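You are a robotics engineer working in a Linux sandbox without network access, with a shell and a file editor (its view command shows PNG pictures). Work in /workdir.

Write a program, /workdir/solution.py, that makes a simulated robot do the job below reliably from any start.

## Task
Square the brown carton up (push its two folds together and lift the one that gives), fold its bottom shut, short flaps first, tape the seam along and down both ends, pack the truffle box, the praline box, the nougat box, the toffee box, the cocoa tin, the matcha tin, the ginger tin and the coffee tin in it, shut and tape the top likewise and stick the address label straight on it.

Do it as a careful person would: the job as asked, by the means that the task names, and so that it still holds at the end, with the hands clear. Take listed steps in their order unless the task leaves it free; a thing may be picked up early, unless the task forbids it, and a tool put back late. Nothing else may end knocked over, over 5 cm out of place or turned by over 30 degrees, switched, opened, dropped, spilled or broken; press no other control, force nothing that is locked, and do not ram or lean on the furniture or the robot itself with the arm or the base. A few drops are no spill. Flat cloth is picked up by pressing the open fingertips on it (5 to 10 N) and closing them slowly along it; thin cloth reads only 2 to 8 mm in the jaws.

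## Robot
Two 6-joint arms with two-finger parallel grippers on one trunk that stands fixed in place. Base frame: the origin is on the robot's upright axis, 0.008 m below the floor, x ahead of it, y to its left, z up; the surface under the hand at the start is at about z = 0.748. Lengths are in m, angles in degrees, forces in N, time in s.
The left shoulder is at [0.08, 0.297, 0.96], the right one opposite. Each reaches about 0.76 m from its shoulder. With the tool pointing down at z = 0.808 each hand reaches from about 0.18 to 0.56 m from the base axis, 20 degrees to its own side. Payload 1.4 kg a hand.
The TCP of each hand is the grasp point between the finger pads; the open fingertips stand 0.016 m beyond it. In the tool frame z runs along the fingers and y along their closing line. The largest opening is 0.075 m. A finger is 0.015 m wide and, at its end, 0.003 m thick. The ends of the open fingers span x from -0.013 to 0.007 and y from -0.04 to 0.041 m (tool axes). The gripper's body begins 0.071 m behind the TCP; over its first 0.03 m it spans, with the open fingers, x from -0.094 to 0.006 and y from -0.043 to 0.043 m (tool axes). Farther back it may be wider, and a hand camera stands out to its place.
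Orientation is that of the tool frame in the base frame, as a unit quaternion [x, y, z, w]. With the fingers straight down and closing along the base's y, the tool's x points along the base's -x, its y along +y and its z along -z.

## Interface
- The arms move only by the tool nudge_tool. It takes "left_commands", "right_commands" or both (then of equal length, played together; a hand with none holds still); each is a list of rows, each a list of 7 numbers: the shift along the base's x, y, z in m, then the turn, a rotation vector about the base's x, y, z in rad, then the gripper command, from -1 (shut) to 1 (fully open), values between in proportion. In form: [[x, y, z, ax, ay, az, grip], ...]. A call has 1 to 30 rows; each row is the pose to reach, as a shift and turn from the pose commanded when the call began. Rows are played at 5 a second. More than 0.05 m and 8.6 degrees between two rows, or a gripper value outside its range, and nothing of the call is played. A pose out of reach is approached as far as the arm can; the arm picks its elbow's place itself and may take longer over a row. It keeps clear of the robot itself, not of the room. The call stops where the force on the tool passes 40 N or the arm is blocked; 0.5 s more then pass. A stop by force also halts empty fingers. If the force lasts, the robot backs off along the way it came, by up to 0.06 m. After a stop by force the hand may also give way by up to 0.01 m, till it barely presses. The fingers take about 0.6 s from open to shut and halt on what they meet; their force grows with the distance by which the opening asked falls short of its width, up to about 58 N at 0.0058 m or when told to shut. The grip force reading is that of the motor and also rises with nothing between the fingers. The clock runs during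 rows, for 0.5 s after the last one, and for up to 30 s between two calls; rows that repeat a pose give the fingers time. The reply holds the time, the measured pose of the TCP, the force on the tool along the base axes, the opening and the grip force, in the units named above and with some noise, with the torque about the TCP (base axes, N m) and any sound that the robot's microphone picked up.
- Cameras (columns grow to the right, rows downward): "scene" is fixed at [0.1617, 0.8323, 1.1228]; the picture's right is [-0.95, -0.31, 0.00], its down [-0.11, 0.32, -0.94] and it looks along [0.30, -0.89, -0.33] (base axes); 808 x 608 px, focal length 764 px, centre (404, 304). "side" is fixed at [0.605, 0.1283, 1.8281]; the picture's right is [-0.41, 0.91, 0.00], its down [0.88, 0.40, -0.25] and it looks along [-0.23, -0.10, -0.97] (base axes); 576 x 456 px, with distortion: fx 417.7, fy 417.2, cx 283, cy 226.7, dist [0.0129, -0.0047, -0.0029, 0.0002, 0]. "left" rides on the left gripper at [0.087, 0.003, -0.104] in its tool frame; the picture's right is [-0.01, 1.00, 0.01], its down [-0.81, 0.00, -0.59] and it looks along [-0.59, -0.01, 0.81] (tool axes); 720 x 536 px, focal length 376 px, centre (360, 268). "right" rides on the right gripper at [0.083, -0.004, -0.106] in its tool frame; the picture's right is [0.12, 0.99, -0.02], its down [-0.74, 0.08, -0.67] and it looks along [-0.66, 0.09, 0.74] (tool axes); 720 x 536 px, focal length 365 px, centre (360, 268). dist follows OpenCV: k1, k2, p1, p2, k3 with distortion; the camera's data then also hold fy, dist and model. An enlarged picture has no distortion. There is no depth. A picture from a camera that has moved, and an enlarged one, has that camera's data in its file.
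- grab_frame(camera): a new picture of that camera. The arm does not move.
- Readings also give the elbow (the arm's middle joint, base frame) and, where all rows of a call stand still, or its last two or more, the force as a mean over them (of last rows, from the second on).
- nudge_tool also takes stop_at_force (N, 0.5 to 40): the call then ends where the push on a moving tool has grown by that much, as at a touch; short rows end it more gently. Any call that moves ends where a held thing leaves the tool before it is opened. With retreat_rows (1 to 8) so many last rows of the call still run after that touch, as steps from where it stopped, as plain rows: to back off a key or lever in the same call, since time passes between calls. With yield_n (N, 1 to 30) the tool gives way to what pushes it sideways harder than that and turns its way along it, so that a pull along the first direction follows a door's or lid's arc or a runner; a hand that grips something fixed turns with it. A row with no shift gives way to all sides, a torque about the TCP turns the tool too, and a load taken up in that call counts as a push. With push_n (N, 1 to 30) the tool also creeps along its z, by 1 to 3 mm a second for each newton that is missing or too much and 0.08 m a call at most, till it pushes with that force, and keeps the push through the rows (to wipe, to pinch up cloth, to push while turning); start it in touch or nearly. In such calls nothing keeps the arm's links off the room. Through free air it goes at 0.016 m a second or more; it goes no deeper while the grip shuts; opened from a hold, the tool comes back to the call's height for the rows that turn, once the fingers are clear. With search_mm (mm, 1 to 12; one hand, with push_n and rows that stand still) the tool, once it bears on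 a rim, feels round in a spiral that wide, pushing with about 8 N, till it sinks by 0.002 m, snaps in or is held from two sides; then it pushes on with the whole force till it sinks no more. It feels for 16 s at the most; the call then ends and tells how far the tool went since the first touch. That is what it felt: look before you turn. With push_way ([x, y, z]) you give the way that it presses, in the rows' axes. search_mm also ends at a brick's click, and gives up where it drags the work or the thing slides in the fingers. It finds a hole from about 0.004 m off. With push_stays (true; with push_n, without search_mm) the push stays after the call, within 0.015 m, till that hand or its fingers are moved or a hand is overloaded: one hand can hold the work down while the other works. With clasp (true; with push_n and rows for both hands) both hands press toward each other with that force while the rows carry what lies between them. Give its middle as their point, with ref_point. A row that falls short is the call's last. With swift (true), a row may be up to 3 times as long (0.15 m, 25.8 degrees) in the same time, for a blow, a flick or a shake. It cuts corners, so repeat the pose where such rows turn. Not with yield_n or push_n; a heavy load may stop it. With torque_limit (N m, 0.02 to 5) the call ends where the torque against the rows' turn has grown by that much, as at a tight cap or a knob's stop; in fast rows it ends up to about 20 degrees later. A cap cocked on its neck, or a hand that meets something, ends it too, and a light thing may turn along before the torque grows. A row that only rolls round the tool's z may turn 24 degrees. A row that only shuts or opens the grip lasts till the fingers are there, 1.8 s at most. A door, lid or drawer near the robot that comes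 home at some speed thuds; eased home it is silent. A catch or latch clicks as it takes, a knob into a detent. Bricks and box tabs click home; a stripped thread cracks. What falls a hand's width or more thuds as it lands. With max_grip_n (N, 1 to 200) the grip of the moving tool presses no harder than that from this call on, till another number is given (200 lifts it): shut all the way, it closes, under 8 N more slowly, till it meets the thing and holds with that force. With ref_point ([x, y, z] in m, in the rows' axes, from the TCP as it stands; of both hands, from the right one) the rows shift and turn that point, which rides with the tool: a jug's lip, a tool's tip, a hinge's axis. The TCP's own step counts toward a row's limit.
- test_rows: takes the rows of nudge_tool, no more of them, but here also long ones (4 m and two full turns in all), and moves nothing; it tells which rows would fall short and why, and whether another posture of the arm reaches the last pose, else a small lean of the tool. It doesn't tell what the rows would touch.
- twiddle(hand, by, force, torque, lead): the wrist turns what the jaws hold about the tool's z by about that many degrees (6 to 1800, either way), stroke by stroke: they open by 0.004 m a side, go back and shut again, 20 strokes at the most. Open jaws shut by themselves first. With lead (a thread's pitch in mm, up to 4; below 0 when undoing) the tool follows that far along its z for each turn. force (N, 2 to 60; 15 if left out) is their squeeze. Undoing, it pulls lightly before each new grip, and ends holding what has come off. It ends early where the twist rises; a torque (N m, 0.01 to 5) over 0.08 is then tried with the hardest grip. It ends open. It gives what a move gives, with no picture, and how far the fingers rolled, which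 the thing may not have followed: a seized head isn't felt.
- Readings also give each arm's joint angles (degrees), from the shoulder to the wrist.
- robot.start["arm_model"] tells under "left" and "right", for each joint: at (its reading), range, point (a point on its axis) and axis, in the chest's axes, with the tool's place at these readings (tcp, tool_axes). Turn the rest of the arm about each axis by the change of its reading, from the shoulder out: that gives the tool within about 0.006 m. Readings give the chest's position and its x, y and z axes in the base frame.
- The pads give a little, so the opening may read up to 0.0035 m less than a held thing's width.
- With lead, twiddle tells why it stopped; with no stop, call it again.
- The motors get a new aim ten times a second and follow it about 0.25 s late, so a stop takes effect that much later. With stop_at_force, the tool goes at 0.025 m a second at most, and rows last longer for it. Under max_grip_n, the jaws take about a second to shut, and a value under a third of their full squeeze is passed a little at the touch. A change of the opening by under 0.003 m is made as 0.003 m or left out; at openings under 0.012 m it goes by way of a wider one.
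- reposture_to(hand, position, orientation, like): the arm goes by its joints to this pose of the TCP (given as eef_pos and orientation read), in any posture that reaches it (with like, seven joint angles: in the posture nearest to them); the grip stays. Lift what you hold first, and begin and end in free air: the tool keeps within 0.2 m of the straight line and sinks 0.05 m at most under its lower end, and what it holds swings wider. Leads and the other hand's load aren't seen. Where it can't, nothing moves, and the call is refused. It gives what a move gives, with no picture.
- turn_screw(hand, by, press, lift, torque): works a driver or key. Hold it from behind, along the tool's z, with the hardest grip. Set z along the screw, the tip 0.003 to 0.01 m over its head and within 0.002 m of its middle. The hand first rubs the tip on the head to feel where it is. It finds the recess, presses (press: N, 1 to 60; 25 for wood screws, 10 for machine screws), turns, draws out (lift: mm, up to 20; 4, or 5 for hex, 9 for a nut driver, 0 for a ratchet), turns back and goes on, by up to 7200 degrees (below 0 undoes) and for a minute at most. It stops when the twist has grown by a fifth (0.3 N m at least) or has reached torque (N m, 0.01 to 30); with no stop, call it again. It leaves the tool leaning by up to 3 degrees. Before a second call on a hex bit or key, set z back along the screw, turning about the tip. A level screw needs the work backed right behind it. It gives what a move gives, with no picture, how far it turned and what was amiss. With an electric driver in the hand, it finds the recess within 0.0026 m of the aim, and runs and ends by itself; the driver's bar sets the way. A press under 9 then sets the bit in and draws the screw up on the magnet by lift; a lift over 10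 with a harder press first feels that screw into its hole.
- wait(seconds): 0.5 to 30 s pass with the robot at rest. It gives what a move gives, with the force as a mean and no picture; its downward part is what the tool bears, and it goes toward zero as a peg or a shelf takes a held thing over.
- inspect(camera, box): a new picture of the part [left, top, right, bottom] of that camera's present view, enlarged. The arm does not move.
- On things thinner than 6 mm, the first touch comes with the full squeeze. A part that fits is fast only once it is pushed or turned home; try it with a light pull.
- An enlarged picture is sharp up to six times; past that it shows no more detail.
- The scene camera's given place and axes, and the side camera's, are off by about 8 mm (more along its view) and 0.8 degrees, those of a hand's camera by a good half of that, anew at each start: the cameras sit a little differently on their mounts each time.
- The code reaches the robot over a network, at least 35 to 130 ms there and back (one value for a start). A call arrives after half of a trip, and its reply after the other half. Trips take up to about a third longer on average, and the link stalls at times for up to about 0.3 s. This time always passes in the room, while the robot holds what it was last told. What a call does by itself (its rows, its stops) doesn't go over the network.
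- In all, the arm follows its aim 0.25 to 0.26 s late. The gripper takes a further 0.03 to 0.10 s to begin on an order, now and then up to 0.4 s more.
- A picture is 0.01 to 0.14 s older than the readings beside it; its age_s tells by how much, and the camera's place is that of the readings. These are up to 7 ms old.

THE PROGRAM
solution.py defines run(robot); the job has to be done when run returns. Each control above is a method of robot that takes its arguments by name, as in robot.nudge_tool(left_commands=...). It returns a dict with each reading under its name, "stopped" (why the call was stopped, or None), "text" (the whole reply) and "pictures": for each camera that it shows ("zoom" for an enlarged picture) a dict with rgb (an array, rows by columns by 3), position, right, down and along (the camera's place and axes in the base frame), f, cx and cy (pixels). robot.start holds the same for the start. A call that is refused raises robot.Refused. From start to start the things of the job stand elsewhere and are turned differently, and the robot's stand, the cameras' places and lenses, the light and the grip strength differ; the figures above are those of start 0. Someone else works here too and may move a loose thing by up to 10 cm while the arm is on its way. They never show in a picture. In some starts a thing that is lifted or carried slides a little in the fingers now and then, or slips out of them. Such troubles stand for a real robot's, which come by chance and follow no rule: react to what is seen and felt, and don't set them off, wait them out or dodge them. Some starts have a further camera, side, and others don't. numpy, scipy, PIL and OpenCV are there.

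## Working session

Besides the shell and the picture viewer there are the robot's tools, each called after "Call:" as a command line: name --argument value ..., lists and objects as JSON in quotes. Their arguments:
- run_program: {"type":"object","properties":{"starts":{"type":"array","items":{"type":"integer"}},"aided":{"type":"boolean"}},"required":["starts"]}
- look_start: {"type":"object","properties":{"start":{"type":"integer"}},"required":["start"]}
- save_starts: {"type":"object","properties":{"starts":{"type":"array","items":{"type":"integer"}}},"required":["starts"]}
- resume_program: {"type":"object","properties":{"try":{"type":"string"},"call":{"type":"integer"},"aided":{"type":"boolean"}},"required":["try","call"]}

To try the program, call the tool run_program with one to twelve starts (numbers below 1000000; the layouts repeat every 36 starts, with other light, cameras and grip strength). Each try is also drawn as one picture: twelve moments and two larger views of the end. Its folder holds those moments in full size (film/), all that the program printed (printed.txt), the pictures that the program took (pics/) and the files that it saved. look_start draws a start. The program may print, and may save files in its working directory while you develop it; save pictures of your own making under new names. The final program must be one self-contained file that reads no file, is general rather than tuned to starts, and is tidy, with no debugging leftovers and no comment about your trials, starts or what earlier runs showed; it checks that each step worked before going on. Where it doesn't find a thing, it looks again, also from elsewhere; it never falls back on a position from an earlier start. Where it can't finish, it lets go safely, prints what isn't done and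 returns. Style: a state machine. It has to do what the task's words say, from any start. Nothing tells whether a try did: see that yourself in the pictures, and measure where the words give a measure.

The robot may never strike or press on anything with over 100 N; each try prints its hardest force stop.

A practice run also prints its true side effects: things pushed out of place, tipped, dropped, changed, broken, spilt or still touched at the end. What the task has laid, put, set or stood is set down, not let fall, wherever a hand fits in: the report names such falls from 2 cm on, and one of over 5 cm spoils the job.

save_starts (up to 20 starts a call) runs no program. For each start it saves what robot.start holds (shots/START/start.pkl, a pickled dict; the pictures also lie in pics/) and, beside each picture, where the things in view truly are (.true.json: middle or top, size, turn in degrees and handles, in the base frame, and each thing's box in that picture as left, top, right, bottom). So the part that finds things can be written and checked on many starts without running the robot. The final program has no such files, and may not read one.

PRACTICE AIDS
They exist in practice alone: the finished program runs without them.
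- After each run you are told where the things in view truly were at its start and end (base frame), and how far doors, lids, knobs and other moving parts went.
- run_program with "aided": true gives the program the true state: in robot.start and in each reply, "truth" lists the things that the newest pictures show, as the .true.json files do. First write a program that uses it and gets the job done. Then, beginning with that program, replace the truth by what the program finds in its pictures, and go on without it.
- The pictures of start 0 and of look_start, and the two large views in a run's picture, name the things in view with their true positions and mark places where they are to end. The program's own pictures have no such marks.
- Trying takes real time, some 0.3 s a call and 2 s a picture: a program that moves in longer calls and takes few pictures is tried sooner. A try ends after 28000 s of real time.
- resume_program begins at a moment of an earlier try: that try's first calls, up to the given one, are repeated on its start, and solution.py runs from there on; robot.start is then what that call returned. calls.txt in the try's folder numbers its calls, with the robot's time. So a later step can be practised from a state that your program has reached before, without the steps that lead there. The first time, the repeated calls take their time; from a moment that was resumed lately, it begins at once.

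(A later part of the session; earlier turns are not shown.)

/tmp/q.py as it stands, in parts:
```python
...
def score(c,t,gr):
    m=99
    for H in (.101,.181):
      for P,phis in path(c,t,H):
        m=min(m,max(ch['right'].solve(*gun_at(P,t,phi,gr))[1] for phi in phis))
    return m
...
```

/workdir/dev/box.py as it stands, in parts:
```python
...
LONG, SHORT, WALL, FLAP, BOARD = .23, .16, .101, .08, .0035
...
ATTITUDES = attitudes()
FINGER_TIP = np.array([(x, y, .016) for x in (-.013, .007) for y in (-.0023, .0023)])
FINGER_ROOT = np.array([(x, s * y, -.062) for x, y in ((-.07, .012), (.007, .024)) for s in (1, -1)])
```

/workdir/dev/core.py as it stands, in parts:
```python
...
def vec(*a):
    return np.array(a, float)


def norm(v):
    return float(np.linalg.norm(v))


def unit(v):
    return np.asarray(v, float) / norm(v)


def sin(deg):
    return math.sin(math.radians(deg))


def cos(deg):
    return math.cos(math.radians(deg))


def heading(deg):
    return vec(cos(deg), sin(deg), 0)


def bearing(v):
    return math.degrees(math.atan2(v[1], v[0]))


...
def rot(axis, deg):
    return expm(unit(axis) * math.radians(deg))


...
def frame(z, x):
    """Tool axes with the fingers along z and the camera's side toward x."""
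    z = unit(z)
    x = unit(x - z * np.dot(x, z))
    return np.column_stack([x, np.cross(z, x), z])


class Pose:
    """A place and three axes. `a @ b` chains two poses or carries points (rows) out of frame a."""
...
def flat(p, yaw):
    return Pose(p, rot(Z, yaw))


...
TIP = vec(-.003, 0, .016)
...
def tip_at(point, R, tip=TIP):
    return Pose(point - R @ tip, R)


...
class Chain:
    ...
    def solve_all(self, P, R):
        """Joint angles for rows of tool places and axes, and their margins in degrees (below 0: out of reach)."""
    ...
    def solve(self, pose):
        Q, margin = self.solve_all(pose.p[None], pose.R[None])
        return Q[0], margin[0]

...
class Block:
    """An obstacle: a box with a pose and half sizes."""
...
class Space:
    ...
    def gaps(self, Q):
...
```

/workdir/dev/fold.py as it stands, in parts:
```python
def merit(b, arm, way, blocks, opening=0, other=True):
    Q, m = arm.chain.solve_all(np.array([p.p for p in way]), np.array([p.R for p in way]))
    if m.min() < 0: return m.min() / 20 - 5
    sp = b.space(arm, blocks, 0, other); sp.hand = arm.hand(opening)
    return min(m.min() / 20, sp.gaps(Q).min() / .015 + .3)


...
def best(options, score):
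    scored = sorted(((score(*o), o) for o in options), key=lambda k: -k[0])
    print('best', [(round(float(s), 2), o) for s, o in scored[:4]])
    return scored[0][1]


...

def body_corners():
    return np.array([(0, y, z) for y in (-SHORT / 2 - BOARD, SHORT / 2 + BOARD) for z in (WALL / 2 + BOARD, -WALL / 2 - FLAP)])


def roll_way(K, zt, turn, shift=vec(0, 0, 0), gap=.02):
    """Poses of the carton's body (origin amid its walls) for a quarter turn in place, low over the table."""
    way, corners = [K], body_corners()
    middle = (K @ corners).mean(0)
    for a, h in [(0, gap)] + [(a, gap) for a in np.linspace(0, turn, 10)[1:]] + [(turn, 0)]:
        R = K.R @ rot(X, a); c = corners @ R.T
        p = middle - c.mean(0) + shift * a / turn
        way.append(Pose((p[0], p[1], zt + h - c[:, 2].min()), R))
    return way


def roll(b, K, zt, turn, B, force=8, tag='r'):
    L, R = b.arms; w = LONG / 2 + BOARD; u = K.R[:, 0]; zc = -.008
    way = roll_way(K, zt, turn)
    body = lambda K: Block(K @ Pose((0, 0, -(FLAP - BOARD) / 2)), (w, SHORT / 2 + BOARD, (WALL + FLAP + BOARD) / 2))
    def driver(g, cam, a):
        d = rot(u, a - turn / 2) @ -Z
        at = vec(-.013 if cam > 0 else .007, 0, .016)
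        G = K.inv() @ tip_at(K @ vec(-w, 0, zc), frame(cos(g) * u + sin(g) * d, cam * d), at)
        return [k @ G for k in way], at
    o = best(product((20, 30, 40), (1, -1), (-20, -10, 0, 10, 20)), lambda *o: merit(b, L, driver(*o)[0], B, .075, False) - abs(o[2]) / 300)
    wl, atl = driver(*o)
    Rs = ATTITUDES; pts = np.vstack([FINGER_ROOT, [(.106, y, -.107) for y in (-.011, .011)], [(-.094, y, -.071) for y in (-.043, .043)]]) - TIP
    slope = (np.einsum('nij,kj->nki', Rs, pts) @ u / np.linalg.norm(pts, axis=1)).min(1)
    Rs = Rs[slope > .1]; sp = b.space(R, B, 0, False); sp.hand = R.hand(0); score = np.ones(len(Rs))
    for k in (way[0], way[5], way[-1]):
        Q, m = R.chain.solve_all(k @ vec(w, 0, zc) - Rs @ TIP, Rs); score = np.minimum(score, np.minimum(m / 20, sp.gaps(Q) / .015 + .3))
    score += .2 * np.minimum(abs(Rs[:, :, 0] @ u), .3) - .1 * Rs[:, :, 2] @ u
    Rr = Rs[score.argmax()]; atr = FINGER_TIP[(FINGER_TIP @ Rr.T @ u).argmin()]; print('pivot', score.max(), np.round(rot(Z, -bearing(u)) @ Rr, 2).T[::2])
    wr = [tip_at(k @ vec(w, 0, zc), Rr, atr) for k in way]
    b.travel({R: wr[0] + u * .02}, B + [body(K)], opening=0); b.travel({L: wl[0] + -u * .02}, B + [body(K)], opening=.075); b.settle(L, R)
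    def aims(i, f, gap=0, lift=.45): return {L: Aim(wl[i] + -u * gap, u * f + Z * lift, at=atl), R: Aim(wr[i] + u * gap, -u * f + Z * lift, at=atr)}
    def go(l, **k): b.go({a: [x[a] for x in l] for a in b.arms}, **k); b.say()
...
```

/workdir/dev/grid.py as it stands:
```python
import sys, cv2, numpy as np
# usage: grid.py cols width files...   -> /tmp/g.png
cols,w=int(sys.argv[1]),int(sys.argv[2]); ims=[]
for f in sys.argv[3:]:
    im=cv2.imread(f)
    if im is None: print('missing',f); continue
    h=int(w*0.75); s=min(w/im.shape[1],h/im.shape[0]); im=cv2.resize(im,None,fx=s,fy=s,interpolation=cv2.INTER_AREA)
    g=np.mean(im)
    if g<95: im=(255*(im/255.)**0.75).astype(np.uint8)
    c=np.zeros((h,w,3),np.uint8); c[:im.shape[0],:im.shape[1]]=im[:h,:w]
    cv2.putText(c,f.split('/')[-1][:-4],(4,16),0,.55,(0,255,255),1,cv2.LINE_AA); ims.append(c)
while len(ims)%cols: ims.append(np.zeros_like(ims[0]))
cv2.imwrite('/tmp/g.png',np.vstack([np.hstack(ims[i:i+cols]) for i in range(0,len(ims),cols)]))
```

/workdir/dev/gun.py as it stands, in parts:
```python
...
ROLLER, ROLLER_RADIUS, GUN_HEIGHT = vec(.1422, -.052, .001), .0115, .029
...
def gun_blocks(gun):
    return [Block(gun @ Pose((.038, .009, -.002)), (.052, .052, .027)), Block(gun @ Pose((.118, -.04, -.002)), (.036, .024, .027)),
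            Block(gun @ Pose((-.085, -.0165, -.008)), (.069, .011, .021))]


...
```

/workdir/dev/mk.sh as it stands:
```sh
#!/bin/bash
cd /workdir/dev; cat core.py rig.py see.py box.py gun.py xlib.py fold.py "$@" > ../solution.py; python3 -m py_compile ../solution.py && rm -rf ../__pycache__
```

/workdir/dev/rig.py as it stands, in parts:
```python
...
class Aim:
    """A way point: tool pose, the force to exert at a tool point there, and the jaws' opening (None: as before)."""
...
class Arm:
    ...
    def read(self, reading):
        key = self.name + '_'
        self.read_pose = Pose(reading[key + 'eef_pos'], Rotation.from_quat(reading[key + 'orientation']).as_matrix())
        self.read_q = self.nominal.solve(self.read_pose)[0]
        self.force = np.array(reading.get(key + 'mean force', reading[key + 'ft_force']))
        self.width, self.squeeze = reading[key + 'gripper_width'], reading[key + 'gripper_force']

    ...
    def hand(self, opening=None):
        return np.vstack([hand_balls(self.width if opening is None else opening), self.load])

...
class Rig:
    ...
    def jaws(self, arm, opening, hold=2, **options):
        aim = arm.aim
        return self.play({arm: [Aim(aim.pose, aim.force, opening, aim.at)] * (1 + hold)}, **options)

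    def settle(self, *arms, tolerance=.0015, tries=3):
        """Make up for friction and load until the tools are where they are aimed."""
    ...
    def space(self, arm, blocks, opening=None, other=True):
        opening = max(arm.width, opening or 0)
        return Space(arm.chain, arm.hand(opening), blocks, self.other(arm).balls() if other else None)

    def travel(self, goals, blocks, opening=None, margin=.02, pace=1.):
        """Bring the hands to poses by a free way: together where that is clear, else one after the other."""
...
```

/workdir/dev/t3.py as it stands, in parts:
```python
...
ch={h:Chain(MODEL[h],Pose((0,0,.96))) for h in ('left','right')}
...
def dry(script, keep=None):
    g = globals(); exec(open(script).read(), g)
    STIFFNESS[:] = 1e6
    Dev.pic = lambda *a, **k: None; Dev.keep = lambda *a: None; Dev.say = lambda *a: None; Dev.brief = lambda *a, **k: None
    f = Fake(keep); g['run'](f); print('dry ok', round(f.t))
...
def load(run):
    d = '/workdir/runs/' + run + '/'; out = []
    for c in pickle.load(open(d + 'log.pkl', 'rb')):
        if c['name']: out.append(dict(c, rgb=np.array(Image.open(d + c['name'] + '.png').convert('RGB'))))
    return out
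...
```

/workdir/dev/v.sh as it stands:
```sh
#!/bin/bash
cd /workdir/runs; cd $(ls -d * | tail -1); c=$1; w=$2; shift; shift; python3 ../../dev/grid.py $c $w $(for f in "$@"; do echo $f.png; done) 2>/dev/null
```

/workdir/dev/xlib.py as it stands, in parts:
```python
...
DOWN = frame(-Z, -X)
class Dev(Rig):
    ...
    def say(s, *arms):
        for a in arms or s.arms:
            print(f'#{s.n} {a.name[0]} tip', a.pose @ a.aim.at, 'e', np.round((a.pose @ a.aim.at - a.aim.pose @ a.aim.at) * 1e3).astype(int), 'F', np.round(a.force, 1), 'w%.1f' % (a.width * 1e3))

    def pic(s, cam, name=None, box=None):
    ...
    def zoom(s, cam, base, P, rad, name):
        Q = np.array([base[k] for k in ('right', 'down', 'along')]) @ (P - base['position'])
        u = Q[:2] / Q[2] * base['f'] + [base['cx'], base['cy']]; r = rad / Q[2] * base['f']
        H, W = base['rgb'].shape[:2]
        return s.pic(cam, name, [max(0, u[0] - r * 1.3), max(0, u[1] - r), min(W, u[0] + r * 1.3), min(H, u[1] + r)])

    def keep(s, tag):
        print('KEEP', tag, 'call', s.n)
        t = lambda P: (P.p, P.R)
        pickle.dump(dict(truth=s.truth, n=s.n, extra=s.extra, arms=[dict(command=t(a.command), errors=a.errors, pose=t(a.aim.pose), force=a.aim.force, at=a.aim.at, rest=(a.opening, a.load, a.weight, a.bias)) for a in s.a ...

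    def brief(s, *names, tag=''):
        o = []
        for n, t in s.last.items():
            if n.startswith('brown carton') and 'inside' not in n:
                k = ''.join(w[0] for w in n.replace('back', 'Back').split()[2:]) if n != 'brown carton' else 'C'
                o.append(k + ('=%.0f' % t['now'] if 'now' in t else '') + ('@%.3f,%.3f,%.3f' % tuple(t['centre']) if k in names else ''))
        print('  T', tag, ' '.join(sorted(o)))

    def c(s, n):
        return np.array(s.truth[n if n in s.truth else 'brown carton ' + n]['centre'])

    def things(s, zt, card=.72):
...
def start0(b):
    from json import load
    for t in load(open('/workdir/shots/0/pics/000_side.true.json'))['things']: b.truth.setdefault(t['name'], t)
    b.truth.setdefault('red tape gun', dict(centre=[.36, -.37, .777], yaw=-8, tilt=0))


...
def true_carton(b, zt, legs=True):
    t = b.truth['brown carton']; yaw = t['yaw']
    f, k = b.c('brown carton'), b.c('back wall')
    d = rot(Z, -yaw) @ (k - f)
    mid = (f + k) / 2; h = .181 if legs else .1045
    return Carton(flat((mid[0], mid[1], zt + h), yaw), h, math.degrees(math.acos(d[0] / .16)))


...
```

Call:
resume_program --try "054_start0" --call 368 --aided true

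```text
start 0: the program ran to its end; ended at 576 s after 47 calls; force stops 0; side effects: none; picture: runs/055_start0/film.png
truly, at the start (base frame, m): brown carton middle [0.387, 0.045, 0.749], turned -89.0 degrees; truffle box middle [0.423, 0.257, 0.766], turned -152.0 degrees; brown carton inside top [0.343, 0.044, 0.831], turned -89.0 degrees; praline box middle [0.328, 0.382, 0.766], turned 79.0 degrees; nougat box middle [0.602, 0.26, 0.766], turned 83.0 degrees; toffee box middle [0.51, 0.197, 0.766], turned -107.0 degrees; cocoa tin middle [0.322, 0.272, 0.766], turned 84.0 degrees; matcha tin middle [0.476, 0.336, 0.766], turned -6.0 degrees; ginger tin middle [0.392, 0.38, 0.766], turned 173.0 degrees; coffee tin middle [0.311, 0.206, 0.766], turned 79.0 degrees; address label middle [0.366, -0.559, 0.823], turned -68.0 degrees; brown carton back bottom flap middle [0.3, -0.117, 0.759], turned to 0.0 degrees (shut 90.0, open 0.0); brown carton front bottom flap middle [0.296, 0.043, 0.749], turned to 0.0 degrees (shut 90.0, open 0.0); brown carton left bottom flap middle [0.299, 0.078, 0.756], turned to 0.0 degrees (shut 90.0, open 0.0); brown carton back wall middle [0.391, -0.115, 0.759], turned to 178.0 degrees (shut 90.0, open 0.0); brown carton left wall middle [0.387, 0.08, 0.756], turned to 2.0 degrees (shut 90.0, open 0.0)
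truly, at the end (base frame, m): brown carton middle [0.459, -0.063, 0.913], turned -42.0 degrees; truffle box middle [0.423, 0.257, 0.766], turned -152.0 degrees; brown carton inside top [0.489, -0.03, 0.831], turned -42.0 degrees; praline box middle [0.328, 0.382, 0.766], turned 79.0 degrees; nougat box middle [0.602, 0.26, 0.766], turned 83.0 degrees; toffee box middle [0.51, 0.197, 0.766], turned -107.0 degrees; cocoa tin middle [0.322, 0.272, 0.766], turned 84.0 degrees; matcha tin middle [0.476, 0.336, 0.766], turned -6.0 degrees; ginger tin middle [0.392, 0.38, 0.766], turned 173.0 degrees; coffee tin middle [0.311, 0.206, 0.766], turned 79.0 degrees; address label middle [0.366, -0.559, 0.823], turned -68.0 degrees; brown carton left top flap middle [0.316, -0.052, 0.831], turned to 1.5 degrees (shut 90.0, open 0.0); brown carton right top flap middle [0.488, -0.207, 0.831], turned to 1.4 degrees (shut 90.0, open 0.0); brown carton right wall middle [0.547, -0.143, 0.831], turned to 88.2 degrees (shut 90.0, open 0.0); brown carton left wall middle [0.374, 0.014, 0.831], turned to 88.2 degrees (shut 90.0, open 0.0); brown carton right bottom flap middle [0.546, -0.084, 0.83], turned to 95.7 degrees (shut 90.0, open 0.0)
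truly, parts that move: brown carton back bottom flap turns from 90 (shut) to 0 (open) degrees: 0 at the start, 0 to 90.5 on the way, 90.5 at the end; brown carton front bottom flap turns from 90 (shut) to 0 (open) degrees: 0 at the start, 0 to 90.4 on the way, 90.3 at the end; brown carton left bottom flap turns from 90 (shut) to 0 (open) degrees: 0 at the start, 0 to 93 on the way, 91.9 at the end; brown carton back wall turns from 90 (shut) to 0 (open) degrees: 178 at the start, 91.8 to 178 on the way, 91.8 at the end; brown carton left wall turns from 90 (shut) to 0 (open) degrees: 2 at the start, 2 to 88.2 on the way, 88.2 at the end; brown carton right wall turns from 90 (shut) to 0 (open) degrees: 88.2 at the start, 88.2 to 88.2 on the way, 88.2 at the end; brown carton right bottom flap turns from 90 (shut) to 0 (open) degrees: 97.3 at the start, 95.7 to 97.3 on the way, 95.7 at the end; brown carton front top flap turns from 90 (shut) to 0 (open) degrees: 1 at the start, -0 to 1 on the way, -0 at the end
  6] F [-4.8  3.2  1. ] w74.9
#394 r tip [ 0.5346 -0.1588  0.8545] e [ 0  5 23] F [ 3.8 -4.2  2.1] w0.0
  T  C lbf=93 ltf=4 lw=88@0.354,-0.016,0.879 rbf=97 rw=88@0.536,-0.162,0.879
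    want [ 0.3564 -0.0098  0.8315] [ 0.5378 -0.1567  0.8315]
#396 l tip [ 0.3282 -0.0025  0.8261] e [-2 -3 -5] F [ 1.  -1.7  0.4] w74.9
#396 r tip [ 0.5536 -0.177   0.8389] e [0 3 7] F [-8.7  2.8  1.6] w0.0
  T  C@0.392,-0.151,0.879 lbf=93 ltf=1 lw=88@0.354,-0.016,0.879 rbf=97 rw=88@0.536,-0.162,0.879
KEEP lying call 397
best [(1.28, (40, 1, -10)), (0.66, (40, 1, -20)), (0.52, (40, 1, 0)), (0.33, (30, 1, -10))]
pivot 0.9588147646350299 [[-0.19 -0.79 -0.59]
 [-0.48  0.6  -0.64]]
#403 l tip [ 0.3505 -0.0194  0.8359] e [ 1 -4  4] F [-6.6  5.  -0.6] w74.9
#403 r tip [ 0.5271 -0.1597  0.8271] e [-7  4 -4] F [ 7.7 -4.2 -0.8] w0.0
#404 l tip [ 0.3505 -0.0175  0.8504] e [ 1 -3 -1] F [-5.9  5.3 -0.8] w74.9
#404 r tip [ 0.5252 -0.1597  0.8438] e [-9  4 -8] F [ 4.6 -3.7 -1.5] w0.0
  T  C lbf=93 ltf=4 lw=88@0.354,-0.005,0.894 rbf=97 rw=88@0.537,-0.151,0.894
    want [ 0.3564 -0.0098  0.8515] [ 0.5378 -0.1567  0.8515]
#406 l tip [ 0.3535 -0.0205  0.8739] e [ 6 -2  3] F [-4.8  3.6 -0.4] w74.9
#406 r tip [ 0.5262 -0.1633  0.8636] e [-5  4 -8] F [ 4.8 -4.4  0.2] w0.0
  T  C lbf=93 ltf=6 lw=88@0.375,0.014,0.900 rbf=97 rw=88@0.555,-0.135,0.898
    want [ 0.3532 -0.0138  0.8673] [ 0.5345 -0.1607  0.8673]
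#408 l tip [ 0.3482 -0.0264  0.8679] e [8 0 4] F [-5.8  4.8  1.2] w74.9
#408 r tip [ 0.5181 -0.1725  0.858 ] e [-7  3 -5] F [ 8.1 -5.2  0. ] w0.0
  T  C lbf=92 ltf=6 lw=88@0.377,0.016,0.868 rbf=96 rw=88@0.554,-0.135,0.870
    want [ 0.3443 -0.0247  0.8565] [ 0.5257 -0.1716  0.8565]
#410 l tip [ 0.3371 -0.0382  0.8307] e [6 0 1] F [-5.3  5.2  1.4] w74.9
#410 r tip [ 0.5083 -0.1821  0.8326] e [-7  5  3] F [ 6.6 -4.3  1.8] w0.0
  T  C lbf=92 ltf=5 lw=88@0.376,0.014,0.831 rbf=96 rw=88@0.548,-0.145,0.831
    want [ 0.3323 -0.0396  0.822 ] [ 0.5137 -0.1864  0.822 ]
#412 l tip [ 0.3362 -0.0381  0.8146] e [5 0 5] F [-8.5  6.7  3. ] w74.9
#412 r tip [ 0.5082 -0.1813  0.8236] e [-7  6 14] F [-0.7 -2.9  3.2] w0.0
  T  C lbf=92 ltf=4 lw=88@0.376,0.014,0.831 rbf=96 rw=88@0.548,-0.144,0.831
    want [ 0.3323 -0.0396  0.802 ] [ 0.5137 -0.1864  0.802 ]
#414 l tip [ 0.3089 -0.025   0.8087] e [-3 -2 -1] F [ 1.  -0.8 -0.9] w74.9
#414 r tip [ 0.5334 -0.1993  0.8095] e [-1  4 -1] F [-6.1  0.7 -0.5] w0.0
  T  C@0.459,-0.063,0.913 ltf=2 lw=88@0.374,0.014,0.831 rbf=96 rtf=1 rw=88@0.547,-0.143,0.831
KEEP flipped call 415
```

```bash
cd /workdir/dev; head -32 ../runs/055_start0/printed.txt | cut -c1-150; ./v.sh 4 400 r0 r1 r2 r3 r4 s0 s2 s4
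```

```text
#377 r tip [ 0.5107 -0.4578  0.7818] e [ 1 -4 24] F [ 5.4 -2.2 11. ] w22.0
KEEP laid call 380
best [(1.24, (40, 1, 0)), (1.23, (40, 1, -10)), (1.07, (40, 1, -20)), (0.98, (30, 1, 0))]
pivot 1.0372247313495901 [[-0.26  0.6   0.75]
 [-0.48  0.6  -0.64]]
#385 l tip [ 0.33   -0.044   0.8716] e [-1 -6  1] F [-5.2  5.3  0.4] w74.9
#385 r tip [ 0.5099 -0.1825  0.8707] e [-5  5  0] F [ 5.5 -4.  -0.2] w0.0
#386 l tip [ 0.3306 -0.0411  0.8876] e [ 0 -3 -3] F [-5.3  4.8 -2.4] w74.9
#386 r tip [ 0.509  -0.1824  0.8885] e [-6  5 -2] F [ 5.2 -4.1 -0.9] w0.0
  T  C lbf=93 ltf=-0 lw=88@0.327,-0.041,0.885 rbf=97 rw=88@0.511,-0.185,0.897
    want [ 0.3323 -0.0396  0.8985] [ 0.5137 -0.1864  0.8985]
#388 l tip [ 0.3445 -0.033   0.917 ] e [ 4 -6  1] F [-5.6  3.7 -1.8] w74.9
#388 r tip [ 0.5218 -0.1746  0.9161] e [-3  1  0] F [-0.2 -4.2 -1.9] w0.0
  T  C lbf=93 ltf=-0 lw=88@0.339,-0.035,0.901 rbf=97 rw=88@0.521,-0.180,0.923
    want [ 0.3443 -0.0247  0.9228] [ 0.5257 -0.1716  0.9228]
#390 l tip [ 0.3535 -0.0237  0.9056] e [ 6 -6  4] F [-4.1  4.5  1.4] w74.9
#390 r tip [ 0.5294 -0.1645  0.9076] e [-2  3  6] F [ 4.3 -4.  -0.4] w0.0
  T  C lbf=93 ltf=-0 lw=88@0.345,-0.026,0.900 rbf=97 rw=88@0.529,-0.169,0.916
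    want [ 0.3532 -0.0138  0.9056] [ 0.5345 -0.1607  0.9056]
#392 l tip [ 0.357  -0.0176  0.8535] e [ 7 -3  2] F [-4.4  3.5  1.6] w74.9
#392 r tip [ 0.5322 -0.1603  0.8688] e [-2  4 17] F [ 4.3 -4.8  1.7] w0.0
  T  C lbf=93 ltf=1 lw=88@0.353,-0.016,0.879 rbf=97 rw=88@0.535,-0.162,0.879
    want [ 0.3564 -0.0098  0.8515] [ 0.5378 -0.1567  0.8515]
#394 l tip [ 0.3577 -0.0185  0.8374] e [ 8 -4  6] F [-4.8  3.2  1. ] w74.9
#394 r tip [ 0.5346 -0.1588  0.8545] e [ 0  5 23] F [ 3.8 -4.2  2.1] w0.0
  T  C lbf=93 ltf=4 lw=88@0.354,-0.016,0.879 rbf=97 rw=88@0.536,-0.162,0.879
    want [ 0.3564 -0.0098  0.8315] [ 0.5378 -0.1567  0.8315]
#396 l tip [ 0.3282 -0.0025  0.8261] e [-2 -3 -5] F [ 1.  -1.7  0.4] w74.9
#396 r tip [ 0.5536 -0.177   0.8389] e [0 3 7] F [-8.7  2.8  1.6] w0.0
  T  C@0.392,-0.151,0.879 lbf=93 ltf=1 lw=88@0.354,-0.016,0.879 rbf=97 rw=88@0.536,-0.162,0.879
KEEP lying call 397
best [(1.28, (40, 1, -10)), (0.66, (40, 1, -20)), (0.52, (40, 1, 0)), (0.33, (30, 1, -10))]
```

View /tmp/g.png

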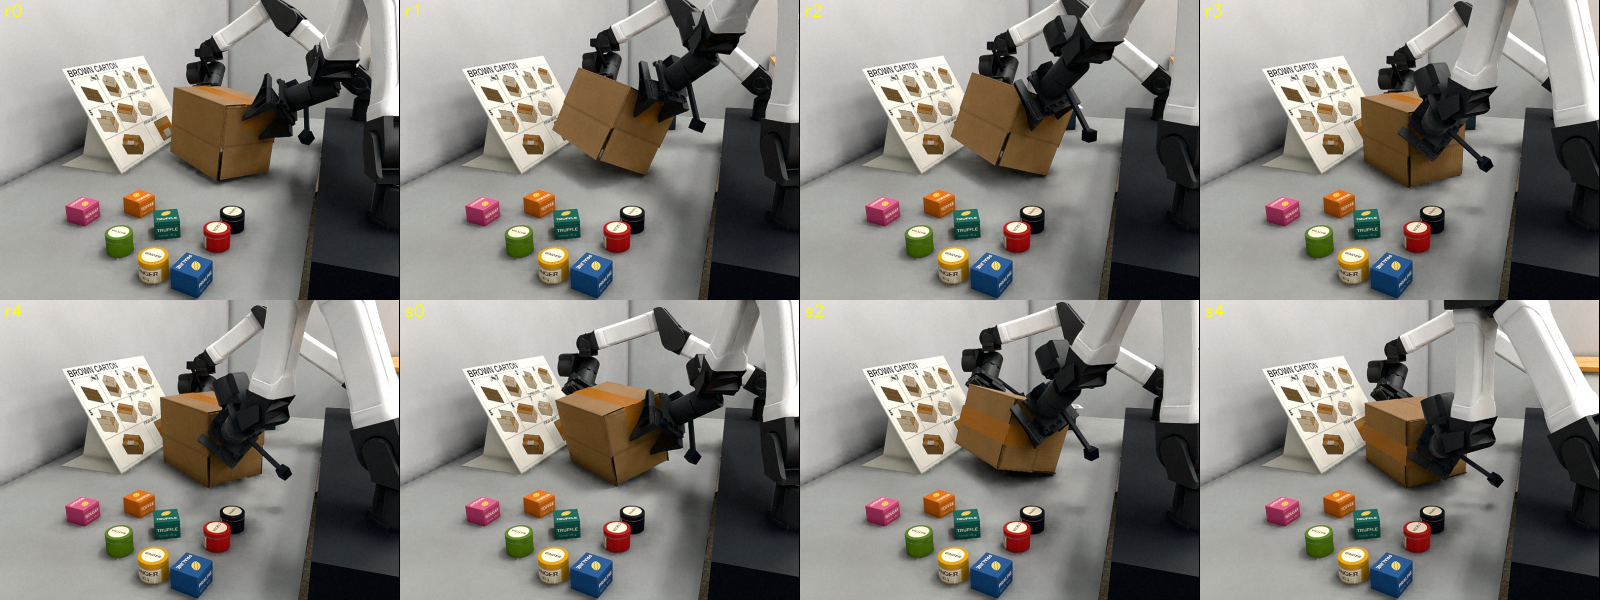

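```bash
cd /workdir/dev; python3 - <<'EOF'
s=open('fold.py').read()
s=s[:s.index('def body_corners')]
s+='''def body_corners():
    return np.array([(0, y, z) for y in (-SHORT / 2 - BOARD, SHORT / 2 + BOARD) for z in (WALL / 2 + BOARD, -WALL / 2 - FLAP)])


HAND_OUTLINE = np.vstack([FINGER_ROOT, [(.106, y, -.107) for y in (-.011, .011)], [(-.094, y, -.071) for y in (-.043, .043)]]) - TIP


def roll(b, K, zt, turn, B, force=8, tag='r'):
    w = LONG / 2 + BOARD; u = K.R[:, 0]; ahead = np.cross(u, Z) * np.sign(turn)
    corners = body_corners(); R = K.R @ rot(X, turn); c = corners @ R.T; p = (K @ corners).mean(0) - c.mean(0)
    K2 = Pose((p[0], p[1], zt - c[:, 2].min()), R)
    edge = max(corners, key=lambda k: (K @ k) @ (ahead - Z)); com = vec(0, 0, -.012)
    d = rot(X, -20 * np.sign(turn)) @ unit(com - edge); hold = com + d * min(.06 / abs(d[1]), (.033 if d[2] < 0 else .04) / abs(d[2])); r = norm(hold - edge)
    a, e = K @ hold, K2 @ hold; foot = vec(e[0], e[1], zt) - ahead * r * .45
    path = [a, a + Z * (zt + r - a[2]) * .7, foot + Z * (r + .01)] + [foot + r * (Z * cos(k) + ahead * sin(k)) - Z * .004 for k in (5, 15, 27)] + [e - Z * .003]
    print('hold', hold, 'r', r)
    body = lambda K: Block(K @ Pose((0, 0, -(FLAP - BOARD) / 2)), (w, SHORT / 2 + BOARD, (WALL + FLAP + BOARD) / 2))
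    ways = {}
    for arm, n in zip(b.arms, (-u, u)):
        Rs = ATTITUDES
        Rs = Rs[(np.einsum('nij,kj->nki', Rs, HAND_OUTLINE) @ n / np.linalg.norm(HAND_OUTLINE, axis=1)).min(1) > .12]
        sp = b.space(arm, B, 0, False); sp.hand = arm.hand(0); score = np.ones(len(Rs))
        for k in (path[0], path[2], path[-2], path[-1]):
            Q, m = arm.chain.solve_all(k + n * w - Rs @ TIP, Rs); score = np.minimum(score, np.minimum(m / 20, sp.gaps(Q) / .015 + .3))
        score += .5 * np.minimum(abs(Rs[:, :, 0] @ u), .3) - .1 * Rs[:, :, 2] @ n
        Rr = Rs[score.argmax()]; at = FINGER_TIP[(FINGER_TIP @ Rr.T @ n).argmin()]; print('pivot', score.max(), np.round(rot(Z, -bearing(u)) @ Rr, 2).T[::2].ravel())
        ways[arm] = ([tip_at(k + n * w, Rr, at) for k in path], at, n)
    b.travel({arm: way[0] + n * .02 for arm, (way, at, n) in ways.items()}, B + [body(K)], opening=0); b.settle(*b.arms)
    def go(l, **k): b.go({arm: [Aim(way[i] + n * gap, -n * f + Z * lift, at=at) for i, f, gap, lift in l] for arm, (way, at, n) in ways.items()}, **k); b.say()
    go([(0, 0, 0, 0), (0, force, 0, 0)], speed=.04, hold=2)
    for i, part in enumerate(((1,), (2,), (3, 4, 5), (6,))):
        go([(j, force, 0, .45) for j in part], speed=.05, hold=1); b.pic('scene', f'{tag}{i}'); b.brief('lw', 'rw')
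    go([(6, 0, 0, 0), (6, 0, .025, 0)], speed=.04)
    b.pic('side', f'{tag}5'); b.brief('lw', 'rw', 'C', 'Bw'); print('    want', K2 @ vec(-.1167, 0, 0), K2 @ vec(.1167, 0, 0))
    return K2
'''
open('fold.py','w').write(s)
EOF
cat > e22.py <<'EOF'

def run(robot):
    b=Dev(robot,'055_start0/laid',cal=0); L,R=b.arms; zt=.748
    C=true_carton(b,zt); B=b.things(zt)
    spot=flat((.539,-.328,zt+GUN_HEIGHT),70)+vec(-.03,-.08,0); B+=gun_blocks(spot)
    K=C.pose+-Z*WALL/2
    K=roll(b,K,zt,-90,B); b.keep('lying')
    K=roll(b,K,zt,-90,B,tag='s'); b.keep('flipped')
EOF
./q <<'EOF'
from t3 import *
dry('e22.py','055_start0/laid')
EOF
./mk.sh e22.py
```

```text
hold [ 0.     -0.0575  0.028 ] r 0.21213200775739788
pivot 1.2438084056279746 [-0.31  0.32 -0.9   0.94 -0.05 -0.34]
pivot 0.6042713678961918 [-0.27  0.23  0.94 -0.52  0.78 -0.34]
    want [ 0.3564 -0.0098  0.8315] [ 0.5378 -0.1567  0.8315]
hold [ 0.     -0.0204 -0.045 ] r 0.1434866552350375
pivot 1.2438084056279746 [-0.33  0.15 -0.93  0.94 -0.05 -0.34]
pivot 1.0654688872983555 [-0.26  0.6   0.75 -0.48  0.6  -0.64]
    want [ 0.3323 -0.0396  0.802 ] [ 0.5137 -0.1864  0.802 ]
dry ok 31
```

Call:
resume_program --try "055_start0" --call 380 --aided true

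```text
start 0: the program ran to its end; ended at 561 s after 30 calls; force stops 0; side effects: none; picture: runs/056_start0/film.png
truly, at the start (base frame, m): brown carton middle [0.387, 0.045, 0.749], turned -89.0 degrees; truffle box middle [0.423, 0.257, 0.766], turned -152.0 degrees; brown carton inside top [0.343, 0.044, 0.831], turned -89.0 degrees; praline box middle [0.328, 0.382, 0.766], turned 79.0 degrees; nougat box middle [0.602, 0.26, 0.766], turned 83.0 degrees; toffee box middle [0.51, 0.197, 0.766], turned -107.0 degrees; cocoa tin middle [0.322, 0.272, 0.766], turned 84.0 degrees; matcha tin middle [0.476, 0.336, 0.766], turned -6.0 degrees; ginger tin middle [0.392, 0.38, 0.766], turned 173.0 degrees; coffee tin middle [0.311, 0.206, 0.766], turned 79.0 degrees; address label middle [0.366, -0.559, 0.823], turned -68.0 degrees; brown carton back bottom flap middle [0.3, -0.117, 0.759], turned to 0.0 degrees (shut 90.0, open 0.0); brown carton front bottom flap middle [0.296, 0.043, 0.749], turned to 0.0 degrees (shut 90.0, open 0.0); brown carton left bottom flap middle [0.299, 0.078, 0.756], turned to 0.0 degrees (shut 90.0, open 0.0); brown carton back wall middle [0.391, -0.115, 0.759], turned to 178.0 degrees (shut 90.0, open 0.0); brown carton left wall middle [0.387, 0.08, 0.756], turned to 2.0 degrees (shut 90.0, open 0.0)
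truly, at the end (base frame, m): brown carton middle [0.492, -0.042, 0.913], turned -50.0 degrees; truffle box middle [0.423, 0.257, 0.766], turned -152.0 degrees; brown carton inside top [0.526, -0.013, 0.831], turned -50.0 degrees; praline box middle [0.328, 0.382, 0.766], turned 79.0 degrees; nougat box middle [0.602, 0.26, 0.766], turned 83.0 degrees; toffee box middle [0.51, 0.197, 0.766], turned -107.0 degrees; cocoa tin middle [0.322, 0.272, 0.766], turned 84.0 degrees; matcha tin middle [0.476, 0.336, 0.766], turned -6.0 degrees; ginger tin middle [0.392, 0.38, 0.766], turned 173.0 degrees; coffee tin middle [0.311, 0.206, 0.766], turned 79.0 degrees; address label middle [0.366, -0.559, 0.823], turned -68.0 degrees; brown carton left top flap middle [0.356, -0.016, 0.831], turned to 8.9 degrees (shut 90.0, open 0.0); brown carton right top flap middle [0.501, -0.189, 0.831], turned to 1.2 degrees (shut 90.0, open 0.0); brown carton right wall middle [0.569, -0.133, 0.831], turned to 88.2 degrees (shut 90.0, open 0.0); brown carton left wall middle [0.418, 0.045, 0.831], turned to 88.2 degrees (shut 90.0, open 0.0); brown carton left bottom flap middle [0.479, 0.044, 0.832], turned to 91.9 degrees (shut 90.0, open 0.0)
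truly, parts that move: brown carton back bottom flap turns from 90 (shut) to 0 (open) degrees: 0 at the start, 0 to 90.5 on the way, 90.5 at the end; brown carton front bottom flap turns from 90 (shut) to 0 (open) degrees: 0 at the start, 0 to 90.3 on the way, 90.3 at the end; brown carton left bottom flap turns from 90 (shut) to 0 (open) degrees: 0 at the start, 0 to 93 on the way, 91.9 at the end; brown carton back wall turns from 90 (shut) to 0 (open) degrees: 178 at the start, 91.8 to 178 on the way, 91.8 at the end; brown carton left wall turns from 90 (shut) to 0 (open) degrees: 2 at the start, 2 to 88.2 on the way, 88.2 at the end; brown carton right wall turns from 90 (shut) to 0 (open) degrees: 88.2 at the start, 88.2 to 88.2 on the way, 88.2 at the end; brown carton right bottom flap turns from 90 (shut) to 0 (open) degrees: 97.3 at the start, 96.4 to 97.3 on the way, 96.4 at the end; brown carton left top flap turns from 90 (shut) to 0 (open) degrees: -0.2 at the start, -0.2 to 22.9 on the way, 8.9 at the end
9713] e [ 2 -3  1] F [-4.9  3.2 -1.6] w0.0
#388 r tip [ 0.4932 -0.2074  0.9642] e [-4  3 -6] F [ 5.6 -4.  -2.5] w0.0
  T  C fbf=90 lbf=92 lw=88@0.323,-0.057,0.895 rbf=97 rw=88@0.509,-0.197,0.907
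#390 l tip [0.3752 0.0105 0.939 ] e [ 2 -3  6] F [-5.6  3.4  1.4] w0.0
#390 r tip [ 0.5529 -0.1327  0.9339] e [-4  3  1] F [ 3.4 -3.5 -0.5] w0.0
  T  C lbf=92 ltf=-0 lw=88@0.370,0.003,0.868 rbf=97 rw=88@0.555,-0.139,0.875
#392 l tip [0.3769 0.0103 0.8956] e [ 4 -3 10] F [-5.   4.5 -0.2] w0.0
#392 r tip [ 0.5544 -0.1329  0.8876] e [-2  3  2] F [ 2.  -2.9  1.5] w0.0
  T  C lbf=92 ltf=-0 lw=88@0.362,-0.006,0.833 rbf=96 rw=88@0.545,-0.152,0.833
#394 l tip [0.354  0.0292 0.8866] e [1 0 1] F [ 3.4 -2.1 -2. ] w0.0
#394 r tip [ 0.5738 -0.1486  0.8843] e [-2  3 -2] F [-8.5  3.4  1.2] w0.0
  T  C@0.451,-0.078,0.913 lbf=92 ltf=-0 lw=88@0.362,-0.006,0.831 rtf=1 rw=88@0.544,-0.152,0.831
    want [ 0.3564 -0.0098  0.8315] [ 0.5378 -0.1567  0.8315]
KEEP lying call 395
hold [ 0.     -0.0204 -0.045 ] r 0.1434866552350375
pivot 1.2438084056279746 [-0.33  0.15 -0.93  0.94 -0.05 -0.34]
pivot 0.7756821422860879 [-0.26  0.6   0.75 -0.48  0.6  -0.64]
#400 l tip [ 0.3321 -0.0441  0.858 ] e [5 0 6] F [-5.4  4.1 -0.6] w0.0
#400 r tip [ 0.5065 -0.191   0.8498] e [-4  2 -2] F [ 6.8 -4.8 -1.3] w0.0
#401 l tip [ 0.3358 -0.0471  0.8939] e [ 9 -3 14] F [-4.1  3.3 -0.3] w0.0
#401 r tip [ 0.5029 -0.1897  0.8746] e [-8  3 -5] F [ 3.4 -3.7 -1.1] w0.0
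  T  C ftf=1 ltf=15 lw=88@0.393,0.018,0.842 rtf=1 rw=88@0.542,-0.162,0.843
#403 l tip [ 0.3147 -0.0752  0.9116] e [12 -2 10] F [-3.8  3.3 -1.3] w0.0
#403 r tip [ 0.4807 -0.2162  0.8991] e [-7  6 -2] F [-0.1 -1.  -0.3] w0.0
  T  C ftf=1 ltf=17 lw=88@0.364,-0.017,0.844 rtf=1 rw=88@0.516,-0.193,0.860
#405 l tip [ 0.3554 -0.0378  0.9113] e [ 11 -16  39] F [-4.8  1.3  2.4] w0.0
#405 r tip [ 0.5235 -0.1664  0.8842] e [-5  5 12] F [ 1.3 -3.5  0.1] w0.0
  T  C ftf=1 ltf=23 lw=88@0.393,0.027,0.845 rtf=1 rw=88@0.555,-0.141,0.845
#407 l tip [ 0.3546 -0.0303  0.8657] e [11 -8 22] F [-1.8  2.4  3.4] w0.0
#407 r tip [ 0.5206 -0.165   0.8537] e [-7  7 10] F [ 2.8 -2.6  2.2] w0.0
  T  C ftf=1 ltf=22 lw=88@0.412,0.045,0.835 rtf=1 rw=88@0.563,-0.132,0.834
#409 l tip [ 0.3272 -0.0048  0.8422] e [ 3  2 -2] F [ 1.4 -0.8 -3.3] w0.0
#409 r tip [ 0.5492 -0.1873  0.8483] e [2 0 4] F [-5.9  1.9  0.2] w0.0
  T  C@0.492,-0.042,0.913 lbf=92 ltf=9 lw=88@0.418,0.045,0.831 rtf=1 rw=88@0.569,-0.133,0.831
    want [ 0.3323 -0.0396  0.802 ] [ 0.5137 -0.1864  0.802 ]
KEEP flipped call 410
```

```bash
cd /workdir/dev; ./v.sh 3 520 r1 r2 s0 s1 s2 s3
```

```text
(no output)
```

View /tmp/g.png

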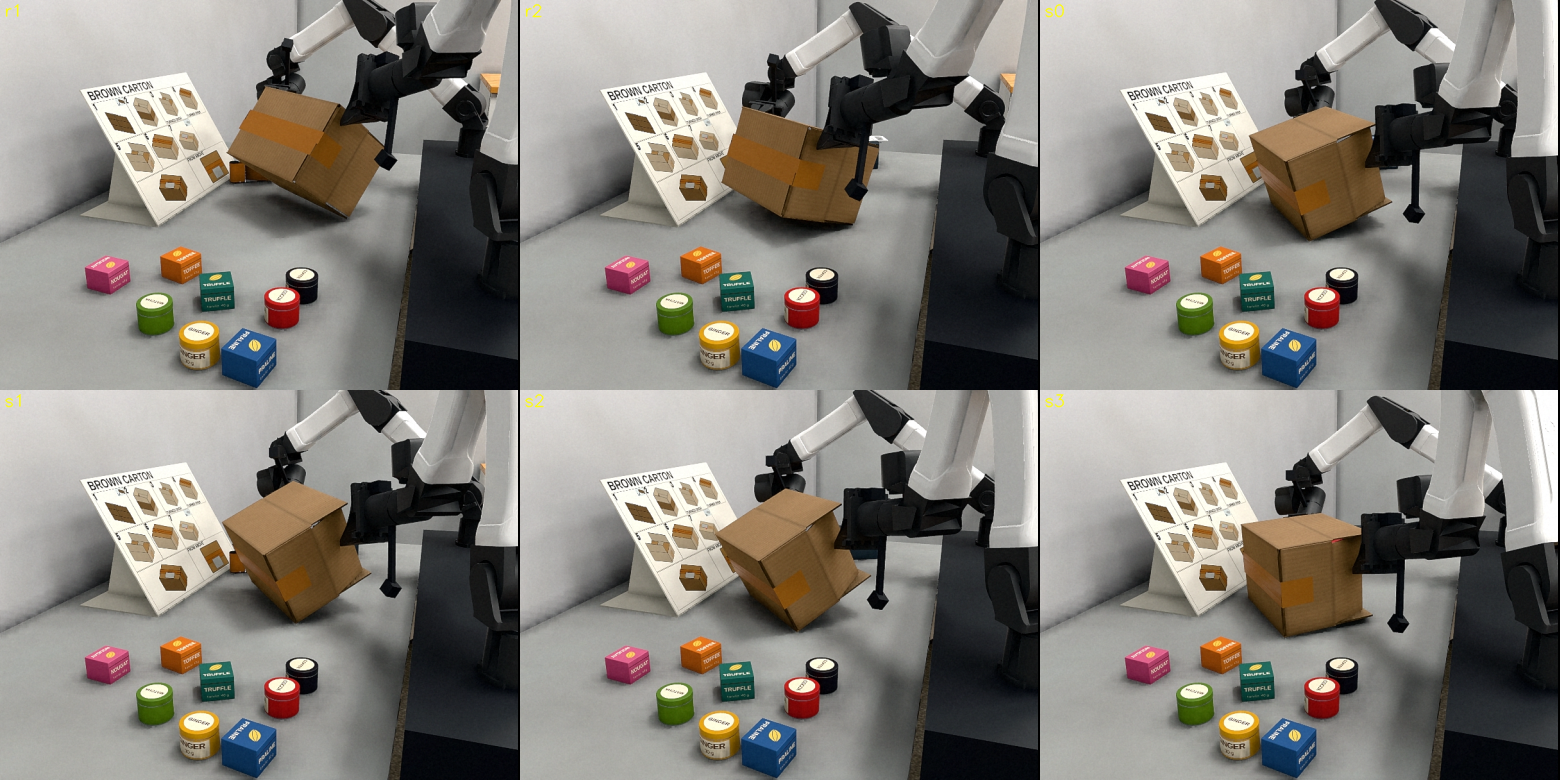

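```bash
cd /workdir/dev
./q <<'EOF'
from t3 import *
import json,glob
def truth(n):
    T={}
    for f in sorted(glob.glob(f'/workdir/shots/{n}/pics/*.true.json')):
        for t in json.load(open(f))['things']: T.setdefault(t['name'],t)
    return T
T=truth(0); print(T['address label']); print([k for k in T])
R=ch['right']
def att(psi,tau,cam):
    z=heading(psi)*cos(tau)-Z*sin(tau); return frame(z,cam*heading(psi+90))
for n in range(18):
    t=truth(n).get('address label') or truth(n+36).get('address label')
    if not t: print(n,None); continue
    c=np.array(t['centre']); a=t['yaw']+90; p=c-heading(a)*.04
    out=[]
    for tau in (10,25,40):
        ok=[rel for rel in range(-90,91,15) if max(R.solve(tip_at(p,att(a+rel,tau,cam)))[1] for cam in (1,-1))>6]
        out.append(''.join('#' if r in ok else '.' for r in range(-90,91,15)))
    print(n,np.round(c,2),int(a),'r%.2f'%norm((p-R.base)[:2]),out)
for arm in ('right','left'):
  for cx,cy in ((.42,-.11),(.36,0),(.5,0)):
    C=flat((cx,cy,.748+.108),-38)
    for a in (0,180):
      for fl in (-.04,.04):
        p=C@(vec(0,fl,.005)-heading(a)*.04); out=[]
        for tau in (20,35,50):
            ok=[rel for rel in range(-90,91,15) if max(ch[arm].solve(tip_at(p,att(a-38+rel,tau,cam)))[1] for cam in (1,-1))>6]
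            out.append(''.join('#' if r in ok else '.' for r in range(-90,91,15)))
        if arm=='right': print(arm,cx,cy,a,fl,out)
EOF
```

```text
{'name': 'address label', 'centre': [0.366, -0.559, 0.823], 'size': [0.065, 0.1, 0.0], 'yaw': -68.0, 'tilt': 0, 'foot_top_z': [0.822, 0.824]}
['brown carton', 'truffle box', 'brown carton inside', 'praline box', 'nougat box', 'toffee box', 'cocoa tin', 'matcha tin', 'ginger tin', 'coffee tin', 'address label', 'brown carton back bottom flap', 'brown carton front bottom flap', 'brown carton left bottom flap', 'brown carton back wall', 'brown carton left wall']
0 [ 0.37 -0.56  0.82] 22 r0.38 ['....###......', '########.....', '########.....']
1 [ 0.44 -0.51  0.81] -25 r0.40 ['.###.....##..', '.###########.', '#############']
2 [ 0.43 -0.44  0.81] -24 r0.35 ['..##.....###.', '.#####..#####', '#############']
3 [ 0.4  -0.4   0.81] -28 r0.32 ['..###.....##.', '.#####..#####', '#############']
4 [ 0.56 -0.49  0.82] -5 r0.50 ['.###...###...', '##########...', '##########...']
5 [ 0.43 -0.44  0.82] 5 r0.36 ['##.....##....', '####.#####...', '###########..']
6 [ 0.41 -0.5   0.81] 33 r0.38 ['....###......', '########.....', '########.....']
7 [ 0.43 -0.54  0.82] -36 r0.41 ['..##.....###.', '.###########.', '.############']
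8 [ 0.61 -0.44  0.81] -28 r0.53 ['...####.####.', '...#########.', '...#########.']
9 [ 0.22 -0.59  0.82] -32 r0.29 ['##.....###...', '###...####...', '###..#######.']
10 [ 0.59 -0.5   0.82] -4 r0.53 ['.####.####...', '.#########...', '.#########...']
11 [ 0.68 -0.49  0.82] 26 r0.62 ['#######......', '#######......', '#######......']
12 [ 0.4  -0.51  0.82] 43 r0.39 ['...###.......', '#######......', '#######......']
13 [ 0.48 -0.48  0.81] 13 r0.43 ['##....###....', '#########....', '##########...']
14 [ 0.33 -0.56  0.81] -10 r0.34 ['#......##....', '###..#####...', '###########..']
15 [ 0.57 -0.49  0.81] 7 r0.51 ['###...###....', '#########....', '#########....']
16 [ 0.51 -0.42  0.8 ] 22 r0.44 ['##....###....', '#########....', '##########...']
17 [ 0.5  -0.35  0.82] 2 r0.40 ['.###....###..', '###########..', '############.']
right 0.42 -0.11 0 -0.04 ['......#####.#', '.....########', '....#########']
right 0.42 -0.11 0 0.04 ['......#######', '......#######', '.....########']
right 0.42 -0.11 180 -0.04 ['####.........', '####.........', '#####........']
right 0.42 -0.11 180 0.04 ['####.........', '####.........', '####.........']
right 0.36 0 0 -0.04 ['.......######', '......#######', '......#######']
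right 0.36 0 0 0.04 ['.......######', '.......######', '.......######']
right 0.36 0 180 -0.04 ['#####........', '#####........', '######.......']
right 0.36 0 180 0.04 ['#####........', '#####........', '#####........']
right 0.5 0 0 -0.04 ['.......######', '......#######', '......#######']
right 0.5 0 0 0.04 ['.......######', '........#####', '........#####']
right 0.5 0 180 -0.04 ['####.........', '####.........', '####.........']
right 0.5 0 180 0.04 ['###..........', '###..........', '##...........']
```

```bash
cd /workdir/dev; cat > e23.py <<'EOF'

def att(psi,tau,cam):
    return frame(heading(psi)*cos(tau)-Z*sin(tau),cam*heading(psi+90))
def run(robot):
    b=Dev(robot,cal=0); L,R=b.arms; zt=.748; start0(b)
    t=b.truth.pop('address label'); B=b.things(zt); c=np.array(t['centre']); a=t['yaw']+90; d=heading(a)
    B.append(Block(flat(c+d*.04-Z*.04,a),(.06,.06,.04)))
    b.travel({R:Pose((.33,-.50,.92),rot(Z,-30)@DOWN),L:Pose((.26,.4,.99),DOWN)},B); b.pic('right','a')
    b.travel({R:tip_at(c-d*.10+Z*.01,att(a-45,30,1))},B); b.pic('right','b')
    sc=b.pic('scene'); sd=b.pic('side'); b.zoom('scene',sc,c,.08,'c'); b.zoom('side',sd,c,.1,'d')
    o=best(product((0,),(25,),(1,-1)),lambda r,tau,cam:merit(b,R,[tip_at(c-d*.038,att(a+r,tau,cam))],B[:-1],.02))
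    P=tip_at(c-d*.038,att(a+o[0],*o[1:]))
    b.travel({R:P+-d*.04},B,opening=.025); b.settle(R); b.pic('right','e'); b.keep('near')
    b.go({R:P},speed=.04); b.settle(R); b.pic('right','f'); b.zoom('scene',sc,c,.08,'g')
    b.jaws(R,0,hold=4); b.say(R); b.pic('right','h'); b.zoom('scene',sc,c,.08,'i'); print(b.truth['address label']); b.keep('gripped')
    for k in range(1,4):
        b.go({R:P+(Z*.012-d*.015)*k},speed=.03,hold=1); b.say(R); b.zoom('scene',sc,c,.08,f'j{k}'); print(b.truth['address label'])
    b.pic('right','k'); b.keep('off')
EOF
./mk.sh e23.py
```

```text
(no output)
```

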